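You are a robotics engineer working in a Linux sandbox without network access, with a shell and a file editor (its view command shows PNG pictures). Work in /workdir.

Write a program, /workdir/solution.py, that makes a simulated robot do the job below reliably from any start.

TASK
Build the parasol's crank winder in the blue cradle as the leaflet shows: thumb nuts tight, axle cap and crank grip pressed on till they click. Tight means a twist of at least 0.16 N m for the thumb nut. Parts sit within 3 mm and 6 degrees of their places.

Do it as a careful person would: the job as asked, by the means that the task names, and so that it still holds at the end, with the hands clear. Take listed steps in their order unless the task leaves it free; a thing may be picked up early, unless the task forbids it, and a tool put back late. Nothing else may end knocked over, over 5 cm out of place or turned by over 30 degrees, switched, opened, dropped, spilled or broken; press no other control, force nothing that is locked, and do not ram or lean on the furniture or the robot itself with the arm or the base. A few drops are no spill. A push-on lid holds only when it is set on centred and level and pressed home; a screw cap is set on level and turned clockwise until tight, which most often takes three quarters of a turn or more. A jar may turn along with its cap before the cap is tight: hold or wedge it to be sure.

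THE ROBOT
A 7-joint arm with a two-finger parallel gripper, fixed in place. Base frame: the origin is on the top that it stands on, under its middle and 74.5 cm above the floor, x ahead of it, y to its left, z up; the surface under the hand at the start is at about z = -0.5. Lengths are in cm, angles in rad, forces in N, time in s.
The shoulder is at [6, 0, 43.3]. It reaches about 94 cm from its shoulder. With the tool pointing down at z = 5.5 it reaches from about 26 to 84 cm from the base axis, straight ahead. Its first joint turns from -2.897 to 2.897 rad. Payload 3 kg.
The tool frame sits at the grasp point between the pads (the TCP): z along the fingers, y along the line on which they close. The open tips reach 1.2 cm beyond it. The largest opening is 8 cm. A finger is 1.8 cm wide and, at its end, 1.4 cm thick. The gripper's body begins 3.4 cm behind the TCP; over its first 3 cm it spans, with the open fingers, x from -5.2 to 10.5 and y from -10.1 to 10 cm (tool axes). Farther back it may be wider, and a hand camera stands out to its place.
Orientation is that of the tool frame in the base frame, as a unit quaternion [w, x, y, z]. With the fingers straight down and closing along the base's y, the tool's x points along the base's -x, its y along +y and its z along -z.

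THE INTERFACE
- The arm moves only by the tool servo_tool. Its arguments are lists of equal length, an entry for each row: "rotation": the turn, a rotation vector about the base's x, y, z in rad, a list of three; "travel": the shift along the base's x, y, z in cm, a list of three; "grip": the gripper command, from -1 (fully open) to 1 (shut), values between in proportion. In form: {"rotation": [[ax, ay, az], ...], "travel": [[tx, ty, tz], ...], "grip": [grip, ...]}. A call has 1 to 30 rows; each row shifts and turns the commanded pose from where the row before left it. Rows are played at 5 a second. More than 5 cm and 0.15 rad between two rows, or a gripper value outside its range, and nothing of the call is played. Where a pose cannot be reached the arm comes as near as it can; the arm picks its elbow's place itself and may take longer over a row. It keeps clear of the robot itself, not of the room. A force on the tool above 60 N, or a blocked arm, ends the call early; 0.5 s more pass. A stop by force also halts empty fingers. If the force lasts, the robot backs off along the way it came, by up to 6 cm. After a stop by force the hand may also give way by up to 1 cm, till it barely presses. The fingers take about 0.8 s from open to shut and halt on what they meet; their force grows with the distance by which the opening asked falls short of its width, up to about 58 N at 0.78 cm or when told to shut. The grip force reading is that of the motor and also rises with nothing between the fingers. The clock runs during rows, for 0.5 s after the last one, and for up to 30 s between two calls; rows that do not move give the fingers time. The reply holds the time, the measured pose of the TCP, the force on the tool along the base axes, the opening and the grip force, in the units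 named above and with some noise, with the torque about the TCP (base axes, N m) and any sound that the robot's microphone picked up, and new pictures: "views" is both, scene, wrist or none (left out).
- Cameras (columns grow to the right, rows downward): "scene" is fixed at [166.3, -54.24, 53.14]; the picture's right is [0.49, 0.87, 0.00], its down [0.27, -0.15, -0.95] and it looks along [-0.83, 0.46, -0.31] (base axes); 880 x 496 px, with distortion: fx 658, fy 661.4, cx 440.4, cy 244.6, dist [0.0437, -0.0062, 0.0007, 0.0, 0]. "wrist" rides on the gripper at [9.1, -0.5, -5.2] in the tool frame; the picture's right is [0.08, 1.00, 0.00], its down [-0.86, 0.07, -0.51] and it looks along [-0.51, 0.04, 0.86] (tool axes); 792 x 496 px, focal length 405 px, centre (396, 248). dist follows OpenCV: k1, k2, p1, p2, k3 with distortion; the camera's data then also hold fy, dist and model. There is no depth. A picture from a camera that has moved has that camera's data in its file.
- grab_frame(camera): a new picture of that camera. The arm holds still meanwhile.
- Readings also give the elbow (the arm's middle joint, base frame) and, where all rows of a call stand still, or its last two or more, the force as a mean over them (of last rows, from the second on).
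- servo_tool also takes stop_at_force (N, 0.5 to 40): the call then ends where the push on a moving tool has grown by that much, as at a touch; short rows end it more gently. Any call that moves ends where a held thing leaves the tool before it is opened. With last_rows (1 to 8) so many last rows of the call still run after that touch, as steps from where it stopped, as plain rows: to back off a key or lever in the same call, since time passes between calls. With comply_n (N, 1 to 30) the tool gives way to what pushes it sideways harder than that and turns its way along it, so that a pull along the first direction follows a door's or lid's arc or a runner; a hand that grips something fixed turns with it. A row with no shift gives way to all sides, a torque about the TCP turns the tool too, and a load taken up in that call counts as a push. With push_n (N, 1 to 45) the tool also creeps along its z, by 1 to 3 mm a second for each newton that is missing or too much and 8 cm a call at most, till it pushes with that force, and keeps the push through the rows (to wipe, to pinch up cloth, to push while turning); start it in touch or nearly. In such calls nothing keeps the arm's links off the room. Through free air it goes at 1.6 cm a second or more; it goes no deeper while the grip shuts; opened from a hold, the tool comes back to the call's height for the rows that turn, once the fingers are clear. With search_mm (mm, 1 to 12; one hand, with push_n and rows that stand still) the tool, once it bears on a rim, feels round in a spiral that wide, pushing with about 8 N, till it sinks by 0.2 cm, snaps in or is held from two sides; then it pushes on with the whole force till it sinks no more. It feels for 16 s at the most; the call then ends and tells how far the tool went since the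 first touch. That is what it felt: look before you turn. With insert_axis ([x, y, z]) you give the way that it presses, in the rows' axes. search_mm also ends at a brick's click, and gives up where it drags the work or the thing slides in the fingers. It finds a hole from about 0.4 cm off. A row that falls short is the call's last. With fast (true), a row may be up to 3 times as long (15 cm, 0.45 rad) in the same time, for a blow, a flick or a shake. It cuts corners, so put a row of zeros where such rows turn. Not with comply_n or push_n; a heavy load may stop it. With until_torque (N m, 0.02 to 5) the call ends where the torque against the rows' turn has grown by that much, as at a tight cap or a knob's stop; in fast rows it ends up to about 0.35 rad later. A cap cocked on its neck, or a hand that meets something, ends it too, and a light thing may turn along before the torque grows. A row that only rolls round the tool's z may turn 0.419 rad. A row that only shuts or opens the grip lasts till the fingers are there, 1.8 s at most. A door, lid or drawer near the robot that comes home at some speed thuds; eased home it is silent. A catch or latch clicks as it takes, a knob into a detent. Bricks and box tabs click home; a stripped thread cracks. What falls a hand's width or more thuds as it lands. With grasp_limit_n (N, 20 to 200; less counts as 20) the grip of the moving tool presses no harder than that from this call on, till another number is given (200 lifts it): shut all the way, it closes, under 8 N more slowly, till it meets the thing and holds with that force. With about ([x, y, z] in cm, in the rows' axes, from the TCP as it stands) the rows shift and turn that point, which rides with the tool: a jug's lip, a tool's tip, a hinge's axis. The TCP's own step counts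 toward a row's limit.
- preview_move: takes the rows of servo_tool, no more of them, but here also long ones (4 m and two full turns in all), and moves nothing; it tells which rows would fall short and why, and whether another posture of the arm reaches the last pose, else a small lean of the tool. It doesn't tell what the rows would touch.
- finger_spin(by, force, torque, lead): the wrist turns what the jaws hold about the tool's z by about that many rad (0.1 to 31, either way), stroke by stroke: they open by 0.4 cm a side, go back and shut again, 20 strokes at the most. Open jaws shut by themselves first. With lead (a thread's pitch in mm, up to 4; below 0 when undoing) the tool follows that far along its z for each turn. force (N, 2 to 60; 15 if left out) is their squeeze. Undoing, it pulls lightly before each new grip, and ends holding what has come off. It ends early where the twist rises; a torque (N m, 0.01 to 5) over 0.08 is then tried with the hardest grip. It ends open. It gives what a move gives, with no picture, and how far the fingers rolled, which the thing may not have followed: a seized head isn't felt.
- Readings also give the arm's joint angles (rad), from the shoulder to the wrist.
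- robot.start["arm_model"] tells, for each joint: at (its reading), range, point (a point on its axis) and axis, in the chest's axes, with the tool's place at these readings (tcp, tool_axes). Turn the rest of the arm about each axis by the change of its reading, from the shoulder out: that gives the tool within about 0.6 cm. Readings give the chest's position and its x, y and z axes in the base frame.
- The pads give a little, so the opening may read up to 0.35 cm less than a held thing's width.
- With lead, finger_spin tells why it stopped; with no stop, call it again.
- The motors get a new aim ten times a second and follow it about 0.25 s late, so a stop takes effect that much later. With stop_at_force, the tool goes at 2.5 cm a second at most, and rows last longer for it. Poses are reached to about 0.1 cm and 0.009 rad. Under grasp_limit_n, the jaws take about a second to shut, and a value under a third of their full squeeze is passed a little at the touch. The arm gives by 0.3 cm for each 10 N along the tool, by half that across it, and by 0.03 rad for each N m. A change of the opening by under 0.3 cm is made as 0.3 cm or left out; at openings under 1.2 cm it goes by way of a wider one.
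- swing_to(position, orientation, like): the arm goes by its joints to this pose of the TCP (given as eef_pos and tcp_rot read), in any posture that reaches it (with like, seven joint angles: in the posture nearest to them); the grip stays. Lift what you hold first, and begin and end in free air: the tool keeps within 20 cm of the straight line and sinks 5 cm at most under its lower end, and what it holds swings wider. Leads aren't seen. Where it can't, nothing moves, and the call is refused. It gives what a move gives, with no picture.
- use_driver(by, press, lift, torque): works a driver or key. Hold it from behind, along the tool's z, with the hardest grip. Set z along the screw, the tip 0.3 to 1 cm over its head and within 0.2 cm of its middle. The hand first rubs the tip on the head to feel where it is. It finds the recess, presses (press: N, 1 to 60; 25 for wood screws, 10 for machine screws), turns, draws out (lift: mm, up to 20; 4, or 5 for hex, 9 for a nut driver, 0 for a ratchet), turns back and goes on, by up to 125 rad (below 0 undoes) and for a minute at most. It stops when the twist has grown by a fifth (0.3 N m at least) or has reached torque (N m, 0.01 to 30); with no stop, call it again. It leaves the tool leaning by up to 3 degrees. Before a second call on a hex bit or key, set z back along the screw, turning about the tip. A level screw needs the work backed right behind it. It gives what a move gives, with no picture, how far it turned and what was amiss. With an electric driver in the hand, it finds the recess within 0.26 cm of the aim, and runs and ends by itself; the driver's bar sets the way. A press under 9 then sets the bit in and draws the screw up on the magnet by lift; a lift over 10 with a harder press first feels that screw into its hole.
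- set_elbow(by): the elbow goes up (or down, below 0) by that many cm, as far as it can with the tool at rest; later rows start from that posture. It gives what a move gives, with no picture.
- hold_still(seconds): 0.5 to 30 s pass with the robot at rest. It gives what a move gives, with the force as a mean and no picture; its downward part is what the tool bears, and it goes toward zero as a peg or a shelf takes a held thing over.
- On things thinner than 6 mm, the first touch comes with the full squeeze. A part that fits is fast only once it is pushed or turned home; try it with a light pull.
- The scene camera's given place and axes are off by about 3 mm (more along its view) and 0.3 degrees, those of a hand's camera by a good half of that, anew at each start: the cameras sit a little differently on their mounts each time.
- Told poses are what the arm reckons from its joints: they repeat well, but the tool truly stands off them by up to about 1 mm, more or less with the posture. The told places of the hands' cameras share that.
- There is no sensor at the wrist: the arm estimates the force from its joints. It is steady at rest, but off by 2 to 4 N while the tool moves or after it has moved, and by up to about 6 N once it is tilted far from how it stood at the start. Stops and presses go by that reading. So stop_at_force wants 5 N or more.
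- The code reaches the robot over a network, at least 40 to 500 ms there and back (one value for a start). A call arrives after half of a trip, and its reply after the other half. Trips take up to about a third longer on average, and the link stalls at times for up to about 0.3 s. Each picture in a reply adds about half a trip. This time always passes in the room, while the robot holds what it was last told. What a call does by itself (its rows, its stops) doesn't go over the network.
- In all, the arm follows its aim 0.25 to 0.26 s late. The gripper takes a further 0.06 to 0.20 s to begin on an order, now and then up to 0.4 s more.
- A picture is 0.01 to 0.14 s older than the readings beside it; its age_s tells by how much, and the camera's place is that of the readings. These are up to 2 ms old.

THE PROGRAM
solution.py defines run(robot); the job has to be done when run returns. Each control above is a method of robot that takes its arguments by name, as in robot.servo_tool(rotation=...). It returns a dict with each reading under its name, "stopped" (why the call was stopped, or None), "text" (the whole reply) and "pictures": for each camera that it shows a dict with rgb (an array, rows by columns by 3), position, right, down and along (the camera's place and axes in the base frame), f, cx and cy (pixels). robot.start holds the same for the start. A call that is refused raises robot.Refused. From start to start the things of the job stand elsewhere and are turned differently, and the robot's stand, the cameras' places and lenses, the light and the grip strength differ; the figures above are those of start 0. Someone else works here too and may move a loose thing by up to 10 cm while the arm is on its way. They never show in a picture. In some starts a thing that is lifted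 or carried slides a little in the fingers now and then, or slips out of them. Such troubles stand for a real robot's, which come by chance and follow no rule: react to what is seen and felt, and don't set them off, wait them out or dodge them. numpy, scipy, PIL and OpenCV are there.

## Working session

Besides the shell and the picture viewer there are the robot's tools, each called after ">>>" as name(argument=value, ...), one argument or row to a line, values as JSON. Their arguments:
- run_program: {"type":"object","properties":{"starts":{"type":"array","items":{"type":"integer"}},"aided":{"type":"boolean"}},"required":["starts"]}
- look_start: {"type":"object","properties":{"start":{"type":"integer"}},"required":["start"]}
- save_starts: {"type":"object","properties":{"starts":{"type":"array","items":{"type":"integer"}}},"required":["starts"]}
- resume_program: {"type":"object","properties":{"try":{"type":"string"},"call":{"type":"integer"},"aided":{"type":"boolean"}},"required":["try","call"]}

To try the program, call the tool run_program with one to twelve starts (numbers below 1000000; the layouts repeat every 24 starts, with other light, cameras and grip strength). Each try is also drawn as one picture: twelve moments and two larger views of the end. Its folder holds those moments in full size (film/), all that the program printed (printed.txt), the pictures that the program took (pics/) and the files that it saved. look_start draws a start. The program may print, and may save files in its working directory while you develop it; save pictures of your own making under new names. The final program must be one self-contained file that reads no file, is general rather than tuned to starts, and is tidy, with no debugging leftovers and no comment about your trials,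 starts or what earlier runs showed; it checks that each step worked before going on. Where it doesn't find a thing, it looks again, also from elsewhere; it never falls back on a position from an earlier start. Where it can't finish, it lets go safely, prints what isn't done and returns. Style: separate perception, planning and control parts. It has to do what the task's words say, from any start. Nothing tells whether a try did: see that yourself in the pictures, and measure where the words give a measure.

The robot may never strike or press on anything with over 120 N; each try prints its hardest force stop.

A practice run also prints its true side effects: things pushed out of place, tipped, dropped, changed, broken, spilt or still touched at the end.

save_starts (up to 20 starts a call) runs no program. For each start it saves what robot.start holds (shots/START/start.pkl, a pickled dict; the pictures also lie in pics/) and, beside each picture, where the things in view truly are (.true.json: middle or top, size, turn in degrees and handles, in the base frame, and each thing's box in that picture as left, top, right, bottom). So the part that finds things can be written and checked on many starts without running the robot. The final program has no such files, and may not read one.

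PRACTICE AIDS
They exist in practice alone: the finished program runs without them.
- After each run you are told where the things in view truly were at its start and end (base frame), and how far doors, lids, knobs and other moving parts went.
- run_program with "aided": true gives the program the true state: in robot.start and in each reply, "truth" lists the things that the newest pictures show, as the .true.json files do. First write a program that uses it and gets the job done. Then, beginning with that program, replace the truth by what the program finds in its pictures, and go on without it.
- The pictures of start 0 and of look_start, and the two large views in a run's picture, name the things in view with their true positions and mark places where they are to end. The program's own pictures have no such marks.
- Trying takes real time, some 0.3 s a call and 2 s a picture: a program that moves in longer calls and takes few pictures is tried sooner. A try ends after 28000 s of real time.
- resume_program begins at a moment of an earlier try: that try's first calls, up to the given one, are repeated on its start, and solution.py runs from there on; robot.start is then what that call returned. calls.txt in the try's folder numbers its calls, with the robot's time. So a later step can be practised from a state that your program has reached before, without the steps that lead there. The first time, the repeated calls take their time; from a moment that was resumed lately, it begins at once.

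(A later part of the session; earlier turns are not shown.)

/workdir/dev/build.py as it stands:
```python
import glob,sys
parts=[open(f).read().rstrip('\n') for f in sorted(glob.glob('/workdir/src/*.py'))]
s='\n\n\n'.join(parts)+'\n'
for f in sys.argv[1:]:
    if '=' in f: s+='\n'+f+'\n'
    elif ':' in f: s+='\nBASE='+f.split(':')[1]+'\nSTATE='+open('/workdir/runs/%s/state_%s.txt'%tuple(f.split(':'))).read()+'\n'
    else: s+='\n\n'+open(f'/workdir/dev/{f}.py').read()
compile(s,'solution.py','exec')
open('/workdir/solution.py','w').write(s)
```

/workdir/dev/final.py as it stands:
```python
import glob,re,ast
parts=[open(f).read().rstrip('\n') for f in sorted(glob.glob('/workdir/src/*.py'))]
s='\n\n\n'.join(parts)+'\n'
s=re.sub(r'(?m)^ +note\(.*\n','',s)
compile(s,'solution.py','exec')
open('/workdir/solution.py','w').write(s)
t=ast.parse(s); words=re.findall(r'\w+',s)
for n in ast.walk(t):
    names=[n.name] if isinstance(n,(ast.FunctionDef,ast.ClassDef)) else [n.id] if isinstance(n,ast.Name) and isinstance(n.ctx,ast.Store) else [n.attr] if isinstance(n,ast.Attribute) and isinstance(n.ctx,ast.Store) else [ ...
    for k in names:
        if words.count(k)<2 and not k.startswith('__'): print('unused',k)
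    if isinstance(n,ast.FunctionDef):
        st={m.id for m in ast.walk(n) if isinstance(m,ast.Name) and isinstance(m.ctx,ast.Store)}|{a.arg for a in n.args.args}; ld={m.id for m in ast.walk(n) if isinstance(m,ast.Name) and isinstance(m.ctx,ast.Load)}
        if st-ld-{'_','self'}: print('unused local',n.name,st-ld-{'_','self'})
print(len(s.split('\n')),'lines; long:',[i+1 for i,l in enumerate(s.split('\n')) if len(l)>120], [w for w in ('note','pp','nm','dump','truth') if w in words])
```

View /workdir/runs/052_start2401/film.png

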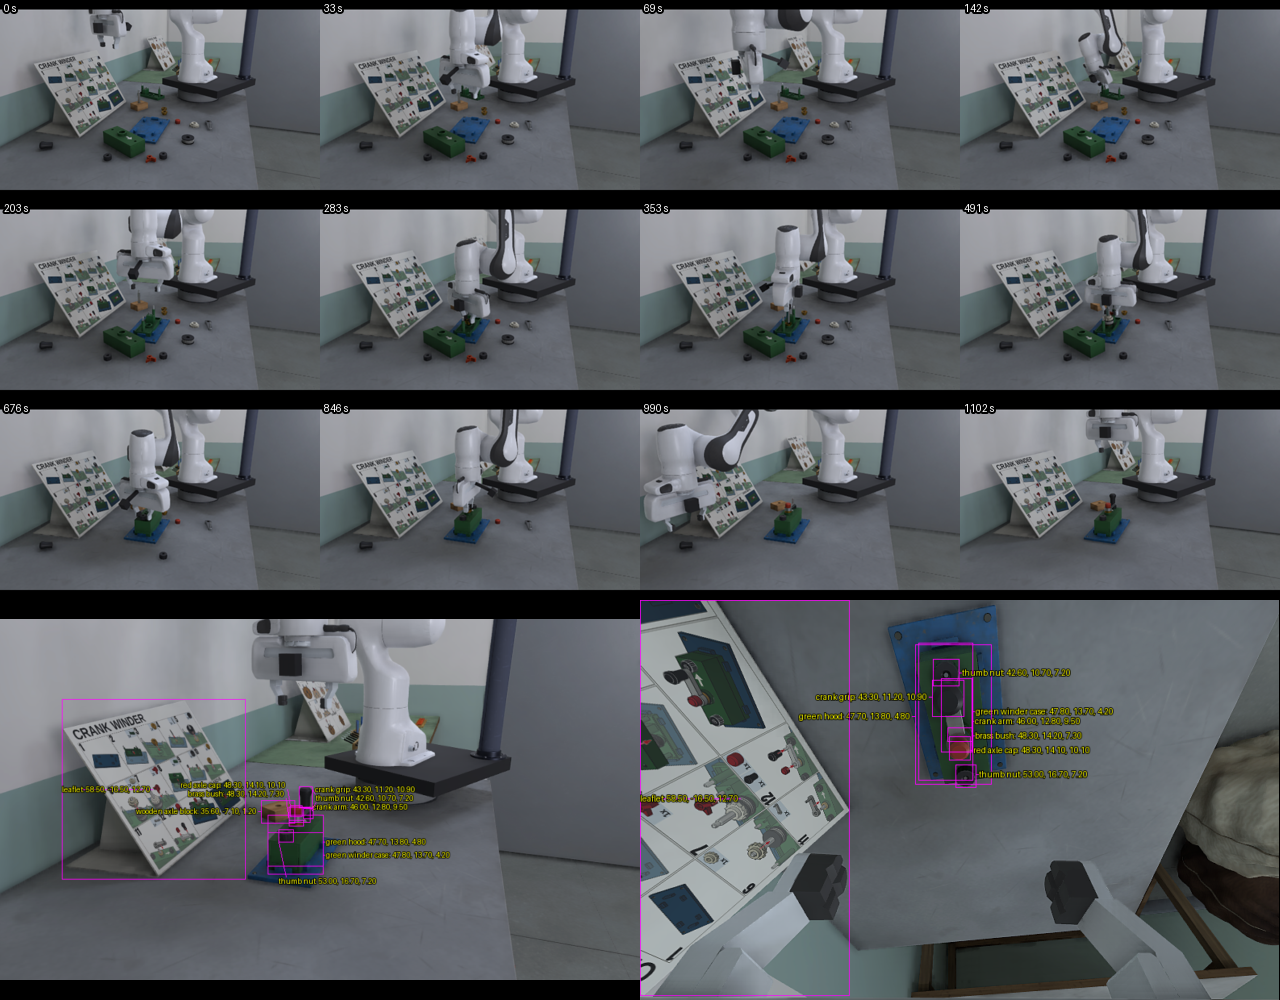

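```bash
cd /workdir
cat dev/rec.py | head -50
```

```text
# ---- development recorder ----
import pickle as _pk, time as _tm, sys as _sys, traceback as _tb
class _Rec:
    def __init__(s,robot):
        s._r=robot; s.start=robot.start; s.Refused=robot.Refused; s.calls=[('start',{},s._strip(robot.start))]; s.f=open('calls_log.txt','w'); s.truth=robot.start.get('truth'); s.n=0; s.np=0
    def _strip(s,r):
        r=dict(r); r['pictures']={k:{**p,'rgb':cv2.imencode('.png',p['rgb'],[cv2.IMWRITE_PNG_COMPRESSION,1])[1]} for k,p in (r.get('pictures') or {}).items()}; return r
    def __getattr__(s,name):
        fn=getattr(s._r,name)
        def call(**kw):
            r=fn(**kw); s.calls.append((name,kw,s._strip(r))); s.truth=r.get('truth') or s.truth
            if name=='grab_frame': s.np+=1
            if 'eef_pos' in r:
                s.n+=1
                opt={k:v for k,v in kw.items() if k not in('travel','rotation','grip')}
                extra=[l for l in r['text'].split('\n') if l.split(':')[0] not in ('time','eef_pos','tcp_rot','contact_force','mean force','wrist_torque','opening','gripper_force','joint angles','elbow','chest position','chest axes',"joints allow a turn about the tool's z of")]
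                print(s.n,name[:6],r['time'],np.sum(kw['travel'],0).round(2).tolist() if 'travel' in kw else '',opt or '','->',r['eef_pos'],'F',r.get('mean force',r['contact_force']),'Tz',r['wrist_torque'][2],'op',r['opening'],r['gripper_force'],*extra,file=s.f,flush=True)
            elif name=='preview_move' and 'short' in r['text']: print('  preview',r['text'],file=s.f,flush=True)
            elif name=='grab_frame': print('  pic',s.np,kw['camera'],file=s.f,flush=True)
            return r
        return call
_run=run
def run(robot):
    global REC
    REC=_Rec(robot); keep=_sys.stdout; _sys.stdout=open('log.txt','w',buffering=1); t0=_tm.time(); c0=_tm.process_time()
    np.set_printoptions(suppress=True,precision=3,linewidth=200)
    try: _run(REC)
    except BaseException: _tb.print_exc(file=_sys.stdout)
    print('real %.0f cpu %.0f pics %d mem %d'%(_tm.time()-t0,_tm.process_time()-c0,REC.np,__import__('resource').getrusage(0).ru_maxrss//1024))
    _sys.stdout=keep
    _pk.dump(REC.calls,open('calls.pkl','wb'))
    print(''.join(open('log.txt').readlines()[-2:])[-250:])
```

```bash
cd /workdir && python3 dev/build.py dbg rec
```

```text
(no output)
```

>>> run_program(
  starts=[2401,2410,372,377],
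  aided=true,
)

```text
start 2401: the program ran to its end; ended at 1090 s after 687 calls; force stops 0; side effects: none; picture: runs/053_start2401/film.png
truly, at the start (base frame, cm): green winder case middle [19.6, -17.0, 3.3], turned -82.0 degrees; brass bush middle [32.5, 6.8, 0.6], turned 174.0 degrees; hex axle middle [35.7, -7.1, 4.7], turned -90.0 degrees; cord spool middle [44.0, 30.2, 0.7], turned 13.0 degrees; ratchet wheel middle [32.4, 23.7, 0.5], turned -94.0 degrees; red pawl middle [61.7, 30.5, 0.4], turned -164.0 degrees; green hood middle [62.4, 17.9, 2.4], turned 93.0 degrees; brass bush middle [29.4, 3.5, 0.6], turned 28.0 degrees; crank arm middle [28.4, 27.8, 1.3], turned 43.0 degrees; thumb nut middle [70.3, 20.7, 0.5], turned -152.0 degrees; thumb nut middle [57.5, 31.7, 0.5], turned -83.0 degrees; red axle cap middle [35.0, 17.2, 0.6], turned -51.0 degrees; crank grip middle [81.1, 1.3, 1.0], turned 153.0 degrees; leaflet middle [57.3, -16.3, 12.7], turned -150.0 degrees; wooden axle block middle [35.7, -7.1, 1.2], turned -179.0 degrees
truly, at the end (base frame, cm): green winder case middle [47.7, 13.8, 4.2], turned -150.0 degrees; brass bush middle [48.3, 14.1, 7.3], turned 104.0 degrees; green hood middle [47.7, 13.8, 4.8], turned -150.0 degrees; crank arm middle [46.0, 12.9, 9.5], turned -150.0 degrees; thumb nut middle [53.0, 16.7, 7.2], turned -100.0 degrees; thumb nut middle [42.5, 10.8, 7.2], turned -33.0 degrees; red axle cap middle [48.3, 14.2, 10.1], turned 166.0 degrees; crank grip middle [43.4, 11.3, 10.9], turned 66.0 degrees; wooden axle block middle [35.7, -7.1, 1.2], turned -179.0 degrees; leaflet middle [57.3, -16.3, 12.7], turned -150.0 degrees
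[421 p111] ===== withdrawal STATE 685
real 1067 cpu 143 pics 111 mem 533

start 2410: the program ran to its end; ended at 1299 s after 800 calls; force stops 0; side effects: none; picture: runs/053_start2410/film.png
truly, at the start (base frame, cm): green winder case middle [82.1, 36.5, 2.8], turned 85.0 degrees; brass bush middle [44.6, 29.0, 0.3], turned 178.0 degrees; hex axle middle [69.6, 37.7, 4.0], turned 89.0 degrees; cord spool middle [55.6, 40.4, 0.4], turned -146.0 degrees; ratchet wheel middle [71.3, 17.0, 0.2], turned -63.0 degrees; red pawl middle [61.5, 16.0, 0.1], turned -177.0 degrees; green hood middle [28.2, 37.2, 2.0], turned 66.0 degrees; brass bush middle [44.6, 36.1, 0.3], turned -119.0 degrees; crank arm middle [76.8, 19.8, 1.0], turned -57.0 degrees; thumb nut middle [70.8, 24.5, 0.2], turned -147.0 degrees; thumb nut middle [62.4, 35.0, 0.2], turned -94.0 degrees; red axle cap middle [71.3, 11.8, 0.3], turned 48.0 degrees; crank grip middle [25.9, 24.7, 0.7], turned 153.0 degrees
truly, at the end (base frame, cm): green winder case middle [56.8, 24.6, 3.6], turned 4.0 degrees; green hood middle [56.7, 24.5, 4.2], turned 5.0 degrees; brass bush middle [56.2, 24.5, 6.5], turned -116.0 degrees; crank arm middle [58.6, 24.6, 8.5], turned 4.0 degrees; thumb nut middle [62.3, 25.0, 6.3], turned 112.0 degrees; thumb nut middle [51.2, 24.2, 6.3], turned -86.0 degrees; red axle cap middle [56.1, 24.5, 9.0], turned 59.0 degrees; crank grip middle [61.3, 24.9, 9.8], turned -79.0 degrees; wooden axle block middle [69.6, 37.7, 0.9], turned -5.0 degrees
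[497 p126] ===== withdrawal STATE 798
real 1291 cpu 123 pics 126 mem 521

start 372: the program ran to its end; ended at 1121 s after 725 calls; force stops 0; side effects: none; picture: runs/053_start372/film.png
truly, at the start (base frame, cm): green winder case middle [79.9, -36.3, 2.6], turned 55.0 degrees; brass bush middle [38.3, -5.3, -0.2], turned 132.0 degrees; hex axle middle [62.9, -29.2, 3.9], turned 109.0 degrees; cord spool middle [49.1, -7.6, -0.1], turned 19.0 degrees; ratchet wheel middle [46.0, -37.1, -0.2], turned -81.0 degrees; red pawl middle [64.1, -19.2, -0.4], turned -59.0 degrees; green hood middle [29.2, 7.5, 1.7], turned 163.0 degrees; brass bush middle [62.4, -12.4, -0.2], turned 179.0 degrees; crank arm middle [66.1, -50.8, 0.6], turned 59.0 degrees; thumb nut middle [36.7, -10.1, -0.2], turned 3.0 degrees; thumb nut middle [28.5, -15.4, -0.2], turned -34.0 degrees; red axle cap middle [22.6, -24.8, -0.1], turned -108.0 degrees; crank grip middle [56.3, -11.8, 0.2], turned 58.0 degrees; leaflet middle [66.5, 2.5, 11.8], turned -33.0 degrees; wooden axle block middle [62.9, -29.2, 0.5], turned -35.0 degrees
truly, at the end (base frame, cm): green winder case middle [49.8, -19.9, 3.4], turned -43.0 degrees; green hood middle [49.7, -19.9, 4.1], turned -43.0 degrees; brass bush middle [49.3, -19.5, 6.6], turned 139.0 degrees; crank arm middle [51.3, -21.3, 8.8], turned -43.0 degrees; thumb nut middle [45.3, -15.8, 6.4], turned 115.0 degrees; thumb nut middle [54.2, -24.0, 6.4], turned 82.0 degrees; red axle cap middle [49.3, -19.4, 9.4], turned -145.0 degrees; crank grip middle [53.5, -23.3, 10.2], turned -49.0 degrees; wooden axle block middle [62.9, -29.2, 0.5], turned -35.0 degrees; leaflet middle [66.5, 2.5, 11.8], turned -33.0 degrees
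[452 p113] ===== withdrawal STATE 723
real 1185 cpu 130 pics 113 mem 520

start 377: the program ran to its end; ended at 1290 s after 843 calls; force stops 0; side effects: none; picture: runs/053_start377/film.png
truly, at the start (base frame, cm): green winder case middle [53.1, 61.6, 3.0], turned 174.0 degrees; brass bush middle [25.5, 3.4, 0.6], turned 47.0 degrees; hex axle middle [33.5, 19.9, 4.2], turned 108.0 degrees; cord spool middle [23.0, 33.8, 0.7], turned 134.0 degrees; ratchet wheel middle [42.2, 35.2, 0.5], turned -12.0 degrees; red pawl middle [41.7, 40.0, 0.4], turned 84.0 degrees; green hood middle [43.9, -6.6, 2.2], turned 65.0 degrees; brass bush middle [13.5, 32.5, 0.6], turned -37.0 degrees; crank arm middle [20.2, 15.0, 1.2], turned -31.0 degrees; thumb nut middle [41.8, 45.5, 0.5], turned -142.0 degrees; thumb nut middle [38.0, 29.6, 0.5], turned -53.0 degrees; red axle cap middle [24.3, 40.3, 0.6], turned 108.0 degrees; crank grip middle [21.0, 52.1, 1.0], turned -145.0 degrees; leaflet middle [56.2, 23.9, 13.8], turned -105.0 degrees; wooden axle block middle [33.5, 19.9, 1.1], turned -80.0 degrees
truly, at the end (base frame, cm): green winder case middle [31.4, 34.6, 3.8], turned -104.0 degrees; brass bush middle [31.5, 35.3, 6.5], turned -58.0 degrees; green hood middle [31.3, 34.7, 4.3], turned -104.0 degrees; crank arm middle [30.9, 33.0, 8.5], turned -105.0 degrees; thumb nut middle [30.1, 29.4, 6.4], turned 174.0 degrees; thumb nut middle [32.7, 39.7, 6.4], turned 78.0 degrees; red axle cap middle [31.5, 35.3, 9.0], turned 75.0 degrees; crank grip middle [30.2, 30.5, 9.7], turned -21.0 degrees; wooden axle block middle [33.5, 19.9, 1.1], turned -80.0 degrees; leaflet middle [56.2, 23.9, 13.8], turned -105.0 degrees
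[513 p134] ===== withdrawal STATE 839
real 1320 cpu 134 pics 134 mem 505
```

```bash
cd /workdir && dev/brief 53; cd dev; cat > v47.py <<'E'
import cv2,glob,numpy as np
F=sorted(glob.glob('/workdir/runs/052_start2401/film/*')); a=cv2.imread(F[0],0); print(a.shape)
h,w=a.shape; k=w/640; x0,y0=int(70*k),int(85*k); T=a[y0:y0+int(30*k),x0:x0+int(70*k)]
for f in F:
    r=cv2.matchTemplate(cv2.imread(f,0),T,cv2.TM_CCOEFF_NORMED); _,m,_,l=cv2.minMaxLoc(r); print(f.split('/')[-1],round(m,2),l[0]-x0,l[1]-y0,end='; ')
E
python3 v47.py
```

```text
## 053_start2401
[26 p21] search Search RATCHET .41 [32.36 23.68 -.04] r[. .1 26.4]
[26 p21] search Search CRANK .40 [26.43 26. -.05] r[-. .3 43.1]
 case S 92: [53 p28] held .38 1490 [. -.09 -.05] r[. -.2 .1]
 axle S 190: [123 p45] check .35 .41 [-.05 .03 .06] r[-. . .9] free .38 [-.03 .02 .12] r[-.2 -.1 3.3]
 pawl S 287: [177 p63] check .37 .37 [.01 .01 .02] r[. . .1] free .40 [-.01 .01 .03] r[-.5 2.3 .8]
 hood S 344: [214 p72] host CASE .33 341 [.11 .02 .03] r[. . -.]
 first thumb nut S 381: first thumb nut: it is tight, at .24 N m
 second thumb nut S 437: second thumb nut: it is tight, at .32 N m
 axle cap S 576: axle cap: it has clicked
 crank grip S 650: [403 p107] measure .62 .62 moved [.11 .28 -.09] tilt 83.39 low .02
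crank grip: it has clicked
[421 p111] host CRANK .57 320 [-.01 -.03 .1] r[-2.5 .4 .8]
 crank's turn S 685: The winder is built.
  call 382 heard: snap;  call 417 heard: snap;
## 053_start2410
 ratchet wheel S 235: [146 p53] check .26 .31 [.04 .03 .03] r[-. . 2.6] free .65 [.06 .02 .06] r[.1 .2 13.9]
ratchet wheel: it does not sit in its place
 ratchet wheel S 269: [166 p59] check .25 .30 [.06 .02 .04] r[. . -.1] free .53 [.06 .03 .04] r[.4 .1 13.7]
ratchet wheel: it does not sit in its place
 ratchet wheel S 303: [185 p65] check .22 .26 [.05 . .05] r[. . .6] free .54 [.03 .01 .07] r[.9 1. 14.3]
ratchet wheel: it does not sit in its place
 ratchet wheel S 336: [202 p69] lowered [.08 .05 3.94] drop .00 False | [203 p69] searched [.31 -.11 -.]
[205 p69] pushed [.34 -.06 -.01] False
 first thumb nut S 461: first thumb nut: it is tight, at .28 N m
 second thumb nut S 518: [333 p96] tighten .14 .16
second thumb nut: it is tight, at .24 N m
 axle cap S 659: axle cap: it has clicked
 crank grip S 710: crank grip: it has clicked
[475 p122] check .46 .46 [-. -.18 .09] r[. . .] free .63 [-.1 -.19 .14] r[.5 2.2 4.4]
 crank's turn S 766: [475 p122] swing 2.90
[487 p124] host CRANK .69 319 [-.02 -.02 .01] r[.9 .6 -8.9]
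 crank's turn S 783: [487 p124] swing -6.03
[497 p126] host CRANK .68 382 [-.01 .05 .01] r[.8 -.9 6.3]
 crank's turn S 798: The winder is built.
  call 429 heard: snap;  call 470 heard: snap;
## 053_start372
 first thumb nut S 377: first thumb nut: it is tight, at .27 N m
 second thumb nut S 438: second thumb nut: it is tight, at .30 N m
 axle cap S 619: axle cap: it has clicked
 crank grip S 675: [421 p109] measure .75 .75 moved [-.15 -.31 -.] tilt 83.37 low .03
[430 p111] held .61 247 [.16 .01 -.05] r[.2 -4. -1.7]
crank grip: it has clicked
 crank's turn S 723: The winder is built.
  call 401 heard: snap;  call 448 heard: snap;
## 053_start377
 axle S 149: [83 p34] measure .36 .43 moved [-.02 -.01 -.] tilt .16 low .43
 ratchet wheel S 218: [131 p47] closed .00 want 2.08 [.05 -.04 -.09] r[.1 -.2 .2]
ratchet wheel: the fingers did not get a proper hold
 ratchet wheel S 237: [136 p49] measure .52 .61 moved [4.66 2.89 -.01] tilt .21 low .04
[155 p54] check .34 .40 [-.07 .03 .] r[-. -. .7] free .36 [-.06 .04 -.02] r[.3 -1.2 .7]
 pawl S 300: pawl: it slipped out of the fingers
 pawl S 321: [188 p63] search Search PAWL .57 [33.53 51.74 -.02] r[. . 64.4]
 first thumb nut S 451: first thumb nut: it is tight, at .25 N m
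 second thumb nut S 503: second thumb nut: it slipped out of the fingers
 second thumb nut S 524: [311 p92] guide .04 .08 [.19 -.09 -.05] r[.1 .6 7.7]
[314 p95] search Search NUT .58 [43.54 28.21 .04] r[. -. .9]
 second thumb nut S 563: [338 p102] host CASE .30 300 [.02 .01 -.01] r[. . -.]
[362 p102] tighten 1.96 .16
[367 p102] tighten .11 .21
second thumb nut: it is tight, at .33 N m
 upper bush S 649: [399 p111] host HOOD .69 640 [-.2 -.12 .06] r[-. -. -.5]
 axle cap S 758: axle cap: it has clicked
 crank grip S 797: crank grip: it has clicked
 crank's turn S 839: The winder is built.
  call 479 heard: snap;  call 509 heard: snap;
(400, 640)
00_0s.png 1.0 0 0; 01_33s.png 0.95 -23 5; 02_69s.png 0.73 4 10; 03_142s.png 0.94 -44 9; 04_203s.png 0.94 -23 5; 05_283s.png 0.94 -35 7; 06_353s.png 0.93 -30 6; 07_491s.png 0.94 -35 7; 08_676s.png 0.95 -30 6; 09_846s.png 0.92 -39 8; 10_990s.png 0.86 -54 -60; 11_1102s.png 0.93 -30 6; 
```

```bash
cd /workdir && python3 dev/final.py && cmp solution.py dev/final_v1.py && wc -l solution.py src/* && ls -d runs/* 2>/dev/null | tail -5; ls
```

```text
unused local ignored {'shape'}
2259 lines; long: [] []
  2258 solution.py
   285 src/a_geometry.py
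   107 src/b_parts.py
   297 src/c_fit.py
   261 src/d_find.py
   281 src/e_plan.py
   240 src/f_grasp.py
   184 src/g_control.py
   262 src/h_job.py
   346 src/i_build.py
  4521 total
runs/052_start2410
runs/053_start2401
runs/053_start2410
runs/053_start372
runs/053_start377
dev
pics
runs
shots
solution.py
src
start0
view
```

```bash
cd /workdir && sed -n 1,400p solution.py
```

```text
"""Builds the parasol's crank winder in the blue cradle, step by step as the leaflet shows.

The file has five parts: geometry and part drawings, perception, planning, control, and the job.
Lengths are in cm, angles in rad, forces in N.
"""
import contextlib
import itertools
from functools import cached_property, lru_cache

import cv2
import numpy as np
from scipy import ndimage
from scipy.spatial import ConvexHull
from scipy.spatial.transform import Rotation

# ======================================================================================
# Geometry
# ======================================================================================

DEG = np.pi / 180
X_AXIS, Y_AXIS, UP = np.eye(3)


def unit(v):
    v = np.asarray(v, float)
    return v / np.maximum(np.linalg.norm(v, axis=-1, keepdims=True), 1e-12)


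def wrap(angle, period=2 * np.pi):
    return (angle + period / 2) % period - period / 2


def rotation(vector):
    return Rotation.from_rotvec(np.array(vector, float)).as_matrix()


def rotation_vector(matrix):
    return Rotation.from_matrix(matrix).as_rotvec()


def heading(angle):
    return np.array([np.cos(angle), np.sin(angle), 0.0])


def angle_between(a, b):
    return float(np.arccos(np.clip(unit(a) @ unit(b), -1, 1)))


def turn_between(a, b):
    """The rotation vector that takes one direction to another."""
    return unit(np.cross(a, b) + (1e-9, 0, 0)) * angle_between(a, b)


def flat_distance(a, b):
    return float(np.hypot(a[0] - b[0], a[1] - b[1]))


class Pose:
    """A rigid transform; `a @ b` chains two, `a(points)` maps points."""

    def __init__(self, R=None, t=(0, 0, 0)):
        self.R = np.eye(3) if R is None else np.array(R, float)
        self.t = np.array(t, float)

    @staticmethod
    def at(x=0.0, y=0.0, z=0.0, yaw=0.0):
        return Pose(rotation(UP * yaw), (x, y, z))

    def __matmul__(self, other):
        return Pose(self.R @ other.R, self.R @ other.t + self.t)

    def __call__(self, points):
        return np.asarray(points, float) @ self.R.T + self.t

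    @property
    def inv(self):
        return Pose(self.R.T, -self.R.T @ self.t)

    @property
    def axis(self):
        return self.R[:, 2]

    @property
    def yaw(self):
        return float(np.arctan2(self.R[1, 0] - self.R[0, 1], self.R[0, 0] + self.R[1, 1]))

    def shifted(self, by):
        return Pose(self.R, self.t + by)

    def turned(self, vector, about=None):
        turn = rotation(vector)
        about = self.t if about is None else np.asarray(about, float)
        return Pose(turn @ self.R, about + turn @ (self.t - about))

    def step_to(self, other):
        """The shift and the turn (a rotation vector) that lead to the other pose."""
        return other.t - self.t, rotation_vector(other.R @ self.R.T)


def ring(radius, sides=48, at=(0, 0)):
    angles = (np.arange(sides) + 0.5) * 2 * np.pi / sides
    return np.c_[np.cos(angles), np.sin(angles)] * radius + at


def cone(axis, angle, count=8):
    """Directions all round an axis, at an angle to it."""
    return np.c_[ring(np.sin(angle), count), np.full(count, np.cos(angle))] @ rotation(turn_between(UP, axis)).T


def rectangle(x0, x1, y0, y1):
    return np.array([(x0, y0), (x1, y0), (x1, y1), (x0, y1)], float)


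def disc(radius):
    """A round brush of so many cells, to widen maps with."""
    return cv2.getStructuringElement(cv2.MORPH_ELLIPSE, (2 * round(radius) + 1,) * 2)


class Solid:
    """Counter-clockwise outlines at rising heights, joined into a body or a hole."""

    def __init__(self, layers, hole=False):
        self.rings = np.array([np.c_[outline, np.full(len(outline), z)] for outline, z in layers])
        self.hole = hole

    def edges(self):
        """Each edge as its two ends and the normals of its two faces."""
        rings, ahead = self.rings, np.roll(self.rings, -1, axis=1)
        walls = unit(np.cross(ahead[1:] - rings[:-1], rings[1:] - ahead[:-1]))
        walls = -walls if self.hole else walls
        cap = np.broadcast_to(UP, walls[:1].shape)
        faces = np.concatenate([-cap, walls, cap])
        level = np.stack([rings, ahead, faces[:-1], faces[1:]], axis=2)
        upright = np.stack([rings[:-1], rings[1:], np.roll(walls, 1, axis=1), walls], axis=2)
        return np.concatenate([level.reshape(-1, 4, 3), upright.reshape(-1, 4, 3)])

    def outline_at(self, z):
        heights = self.rings[:, 0, 2]
        if not heights[0] <= z < heights[-1]:
            return None
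        k = np.searchsorted(heights, z, side="right") - 1
        share = (z - heights[k]) / (heights[k + 1] - heights[k])
        return (self.rings[k] * (1 - share) + self.rings[k + 1] * share)[:, :2]


def lathe(profile, at=(0, 0), **kind):
    return Solid([(ring(r, at=at), z) for r, z in profile], **kind)


def hexagon(profile, **kind):
    return Solid([(ring(flats / np.sqrt(3), 6), z) for flats, z in profile], **kind)


def prism(outline, z0, z1, **kind):
    return Solid([(np.array(outline, float), z) for z in (z0, z1)], **kind)


class Shape:
    """The drawing of a thing: its edges, for matching to pictures, and its volume, for hiding."""

    def __init__(self, *solids, folds=1, reversible=False, paint=None, cell=0.05):
        self.solids = solids
        self.paint = paint
        self.folds = folds  # how often it looks the same in one turn about z; 0 for round things
        self.reversible = reversible  # whether it is the same upside down
        self.cell = cell
        self.edges = np.concatenate([solid.edges() for solid in solids])
        self.sharp = np.einsum("ij,ij->i", self.edges[:, 2], self.edges[:, 3]) < np.cos(25 * DEG)
        self.low, self.high = self.edges[:, 0].min(0), self.edges[:, 0].max(0)
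        self.middle = (self.low + self.high) / 2
        self.radius = np.linalg.norm(self.high - self.low) / 2

    @cached_property
    def voxels(self):
        nx, ny, nz = np.ceil((self.high - self.low) / self.cell).astype(int)
        grid = np.zeros((nz, ny, nx), np.uint8)
        for solid in self.solids:
            for k in range(nz):
                outline = solid.outline_at(self.low[2] + (k + 0.5) * self.cell)
                if outline is not None:
                    corners = np.round(((outline - self.low[:2]) / self.cell - 0.5) * 16)
                    cv2.fillPoly(grid[k], [corners.astype(np.int32)], int(not solid.hole), shift=4)
        return ndimage.binary_erosion(grid.transpose(2, 1, 0))

    @cached_property
    def bulk(self):
        """A few hundred points spread through the volume."""
        cells = np.argwhere(self.voxels)
        return self.low + (cells[::len(cells) // 400 + 1] + 0.5) * self.cell

    @cached_property
    def skin(self):
        """Points all over the surface."""
        solid = np.pad(self.voxels, 1)
        return self.low + (np.argwhere(ndimage.binary_dilation(solid) & ~solid) - 0.5) * self.cell

    def lying_on(self, downs, apart):
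        """Poses on a table, the middle over the origin, with each distinct one of these directions pointing down."""
        poses, marks = [], []
        for down in downs[np.argsort(downs[:, 2])]:
            x, y, z = down
            mark = np.hypot(x, y) * heading(self.folds * np.arctan2(y, x)) + z * UP
            if z * self.reversible < 0.1 and all(angle_between(mark, other) > apart for other in marks):
                turn = rotation(turn_between(down, -UP))
                poses.append(Pose(turn, [*(-turn @ self.middle)[:2], (self.edges[:, 0] @ down).max()]))
                marks.append(mark)
        return poses

    @cached_property
    def rests(self):
        """The poses in which it can lie by itself, the upright one first."""
        hull = ConvexHull(self.edges[:, 0] - self.bulk.mean(0))
        stable = [plane[:3] for plane in hull.equations
                  if (hull.points @ cone(plane[:3], 5 * DEG, 180).T).max(0).min() > -plane[3] - 0.005]
        return self.lying_on(np.array(stable), 12 * DEG)

    @cached_property
    def leanings(self):
        """Poses leaning every which way."""
        z = np.linspace(-1, 1, 500)
        downs = np.array([np.sqrt(1 - z[k] ** 2) * heading(2.4 * k) + z[k] * UP for k in range(len(z))])
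        return self.lying_on(downs, (18 if self.folds else 9) * DEG)

    def contour(self, eye, spacing):
        """Samples (edge numbers, shares along them) of the edges that face an eye."""
        start, end = self.edges[:, 0], self.edges[:, 1]
        sight = unit(eye - (start + end) / 2)
        facing = np.einsum("ikj,ij->ik", self.edges[:, 2:], sight) > 0
        shown = np.flatnonzero(np.where(self.sharp, facing.any(1), facing[:, 0] != facing[:, 1]))
        lengths = np.linalg.norm(np.cross((end - start)[shown], sight[shown]), axis=1) + 1e-9
        ends = np.cumsum(lengths)
        marks = np.arange(spacing / 2, ends[-1], spacing)
        k = np.searchsorted(ends, marks)
        return shown[k], 1 - (ends[k] - marks) / lengths[k]

    def holds(self, points):
        """Which of the points lie inside."""
        cells = np.clip(((points - self.low) / self.cell).astype(int), 0, np.array(self.voxels.shape) - 1)
        return self.voxels[cells[..., 0], cells[..., 1], cells[..., 2]]

    def hides(self, points, eye):
        """Which of the points this shape hides from an eye."""
        rays = unit(eye - points)
        rays[np.abs(rays) < 1e-9] = 1e-9
        a, b = (self.low - points) / rays, (self.high - points) / rays
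        enter = np.maximum(np.minimum(a, b).max(1), self.cell)
        leave = np.maximum(a, b).min(1)
        hidden = np.zeros(len(points), bool)
        hit = np.flatnonzero(leave > enter)
        if len(hit):
            steps = enter[hit, None] + (leave - enter)[hit, None] * np.linspace(0, 1, 40) ** 1.5
            hidden[hit] = self.holds(points[hit, None] + rays[hit, None] * steps[..., None]).any(1)
        return hidden


class Body:
    """A shape at a pose and a size."""

    def __init__(self, shape, pose, scale=1.0):
        self.shape, self.pose, self.scale = shape, pose, scale

    def __call__(self, points):
        return self.pose(np.asarray(points, float) * self.scale)

    def local(self, points):
        return (np.asarray(points) - self.pose.t) @ self.pose.R / self.scale

    def moved_to(self, pose):
        return Body(self.shape, pose, self.scale)

    @property
    def middle(self):
        return self(self.shape.middle)

    @property
    def radius(self):
        return self.shape.radius * self.scale

    @property
    def lowest(self):
        return self(self.shape.edges[:, 0])[:, 2].min()

    @property
    def tilt(self):
        return angle_between(self.pose.axis, UP)


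# ======================================================================================
# Drawings of the parts, at nominal size; each stands on z = 0 as it does in the winder
# ======================================================================================

PLATE_TOP = 0.8
AXLE_AT, PAWL_AT, STUDS_AT = (-0.6, 0.0), (3.0, 0.9), ((-5.6, 0.0), (5.6, 0.0))
CRANK_THROW = 5.2
BLOCK_FLOOR, AXLE_PIVOT = 0.4 * UP, 1.1 * UP  # where the axle stands in its block, and what it leans about there
LEAFLET_LEAN = 30 * DEG


def arc(radius, start, end, at=(0, 0), count=36):
    angles = np.linspace(start, end, count)
    return np.c_[np.cos(angles), np.sin(angles)] * radius + at


def bore(radius, mouth, z0, z1, at=(0, 0)):
    return lathe([(radius, z0), (radius, z1 - mouth + radius), (mouth, z1)], at, hole=True)


def socket(radius, depth):
    return lathe([(radius + 0.12, 0), (radius, 0.12), (radius, depth)], hole=True)


def pin(radius, z0, z1, at=(0, 0)):
    return lathe([(radius, z0), (radius, z1 - 0.1), (radius - 0.1, z1)], at)


def hex_hole(height):
    return hexagon([(1.1, 0), (1.1, height)], hole=True)


def slab(x, y, height, bevel=0.09):
    return Solid([(rectangle(d - x, x - d, d - y, y - d), z) for d, z in ((bevel, 0), (0, bevel), (0, height))])


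def cradle_stop(x0, x1, y0, y1, ramp):
    """A block whose inner side slopes back by `ramp` (x, y) toward its top."""
    foot, top = rectangle(x0, x1, y0, y1), rectangle(x0 + ramp[0], x1, y0 + ramp[1], y1)
    return [Solid([(side * foot, PLATE_TOP), (side * foot, 1.52), (side * top, 1.95)]) for side in (1, -1)]


def leaflet_panel(x0, x1, up0, up1, proud=0.02, steps=2):
    """A rectangle on the leaflet, given across and up its leaning face."""
    return Solid([(rectangle(x0, x1, y, y + 0.1), 0.45 + up * np.cos(LEAFLET_LEAN))
                  for up in np.linspace(up0, up1, steps) for y in [up * np.sin(LEAFLET_LEAN) - proud]])


@lru_cache(maxsize=8)
def jaws(opening):
    """The gripper's fingers at an opening, in the tool frame."""
    tip = [(0.875, -0.65)] + [(0.435 + 0.44 * np.cos(a), 0.67 + 0.44 * np.sin(a)) for a in np.arange(5) * 20 * DEG]
    pieces = [[(rectangle(-x, x, y0, y1), z) for x, z in tip] for y0, y1 in ((0.02, 0.975), (0.975, 1.47))]
    pieces.append([(rectangle(-1.13, 1.13, 1.89, 2.69), -2.7), (rectangle(-0.88, 0.88, 0.85, 1.6), -0.65)])
    return Shape(*[Solid([(side * (outline + (0, opening / 2)), z) for outline, z in piece])
                   for piece in pieces for side in (1, -1)])


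CRADLE = Shape(
    slab(9.5, 5.49, PLATE_TOP),
    *cradle_stop(3.92, 5.7, 2.88, 3.66, (0, 0.28)), *cradle_stop(-5.7, -3.92, 2.88, 3.66, (0, 0.28)),
    *cradle_stop(6.88, 7.66, -1.39, 1.39, (0.28, 0)),
    *[lathe([(0.39, PLATE_TOP), (0.39, PLATE_TOP + 0.1)], (x, y)) for x in (-8.62, 8.62) for y in (-4.61, 4.61)],
    folds=2, paint="blue")
CASE = Shape(
    slab(6.8, 2.8, 1.4), prism(rectangle(-6.49, 6.49, -2.49, 2.49), 0.6, 1.4, hole=True),
    lathe([(1.35, 0.6), (1.35, 1.4)], AXLE_AT), bore(0.925, 1.045, 0.6, 1.4, AXLE_AT),
    *[lathe([(0.555, 0.6), (0.555, 5.1)], at) for at in STUDS_AT], *[pin(0.295, 5.1, 6.5, at) for at in STUDS_AT],
    prism(rectangle(2.12, 4.09, -1.1, 1.79), 0.6, 3.61), pin(0.295, 3.61, 4.76, PAWL_AT),
    *[lathe([(0.17, 3.61), (0.17, 4.19)], (x, -0.7)) for x in (2.4, 3.6)],
    paint="green")
HOOD = Shape(
    prism(rectangle(-6.8, 6.8, -2.8, 2.8), 0, 4.0), prism(rectangle(-6.5, 6.5, -2.5, 2.5), 0, 3.7, hole=True),
    lathe([(1.395, 4.0), (1.395, 4.9)], AXLE_AT), bore(0.92, 1.04, 3.7, 4.9, AXLE_AT),
    *[lathe([(0.39, 3.7), (0.39, 4.0)], at, hole=True) for at in STUDS_AT],
    prism([(1.5, -0.28), (2.85, -0.28), (2.85, -0.91), (4.1, 0), (2.85, 0.91), (2.85, 0.28), (1.5, 0.28)], 3.8, 4.01),
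    paint="green")
BUSH = Shape(
    lathe([(0.78, 0), (0.9, 0.12), (0.9, 0.8), (1.25, 0.8), (1.25, 1.4)]), bore(0.635, 0.735, 0, 1.4),
    folds=0, paint="brass")
AXLE = Shape(hexagon([(1.04, 0), (1.04, 6.98), (0.84, 7.15)]), pin(0.4, 7.1, 8.2), folds=6, paint="pale")
BLOCK = Shape(
    prism(rectangle(-3, 3, -2.5, 2.5), 0, 2.6), lathe([(0.68, 0.4), (0.68, 2.6)], hole=True),
    folds=2, reversible=True, paint="wood")
SPOOL = Shape(
    lathe([(2.0, 0), (2.0, 0.25), (1.85, 0.25), (1.85, 1.35), (2.0, 1.35), (2.0, 1.6)]), hex_hole(1.6),
    folds=6, reversible=True, paint="black")
RATCHET = Shape(
    prism([r * heading((30 * k + lead) * DEG)[:2] for k in range(12) for r, lead in ((1.805, -3), (1.515, 0))], 0, 0.7),
    lathe([(1.1, 0.7), (1.1, 1.3)]), hex_hole(1.3), folds=6, paint="pale")
PAWL = Shape(
    prism(np.r_[arc(0.76, -1.2, np.pi + 1.2), [(-0.275, -1.99), (0.275, -1.99)]], 0, 1.1),
    prism([(-1.84, 0.09), (-1.84, -0.09), (-0.6, -0.43), (-0.6, 0.43)], 0, 0.68), bore(0.325, 0.45, 0, 1.1),
    paint="red")
NUT = Shape(
    lathe([(1.05, 0), (1.11, 0.06), (1.11, 1.23), (1.04, 1.3)]), bore(0.33, 0.455, 0, 1.3),
    folds=0, reversible=True, paint="black")
CRANK = Shape(
    prism(np.r_[arc(1.255, 0.66, 2 * np.pi - 0.66), arc(0.7, -np.pi / 2, np.pi / 2, (5.23, 0), 12)], 0, 1.0),
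    pin(0.35, 1.0, 2.8, (CRANK_THROW, 0)), hex_hole(1.0), paint="pale")
CAP = Shape(lathe([(0.97, 0), (1.0, 0.03), (1.0, 1.16), (0.69, 1.48)]), socket(0.41, 1.0), folds=0, paint="red")
GRIP = Shape(
    lathe([(0.79, 0), (0.89, 0.1), (0.915, 1.75), (1.19, 2.65), (1.19, 3.1), (0.79, 3.5)]),
    socket(0.36, 1.9), folds=0, paint="black")
LEAFLET = Shape(
    leaflet_panel(-20.03, 20.03, 0, 28.65, proud=0, steps=30),
    leaflet_panel(8.2, 18.56, 1.33, 7.32), leaflet_panel(9.7, 17.08, 2.83, 5.81), cell=0.2)


# ======================================================================================
# Perception: matching drawings to pictures
# ======================================================================================
```

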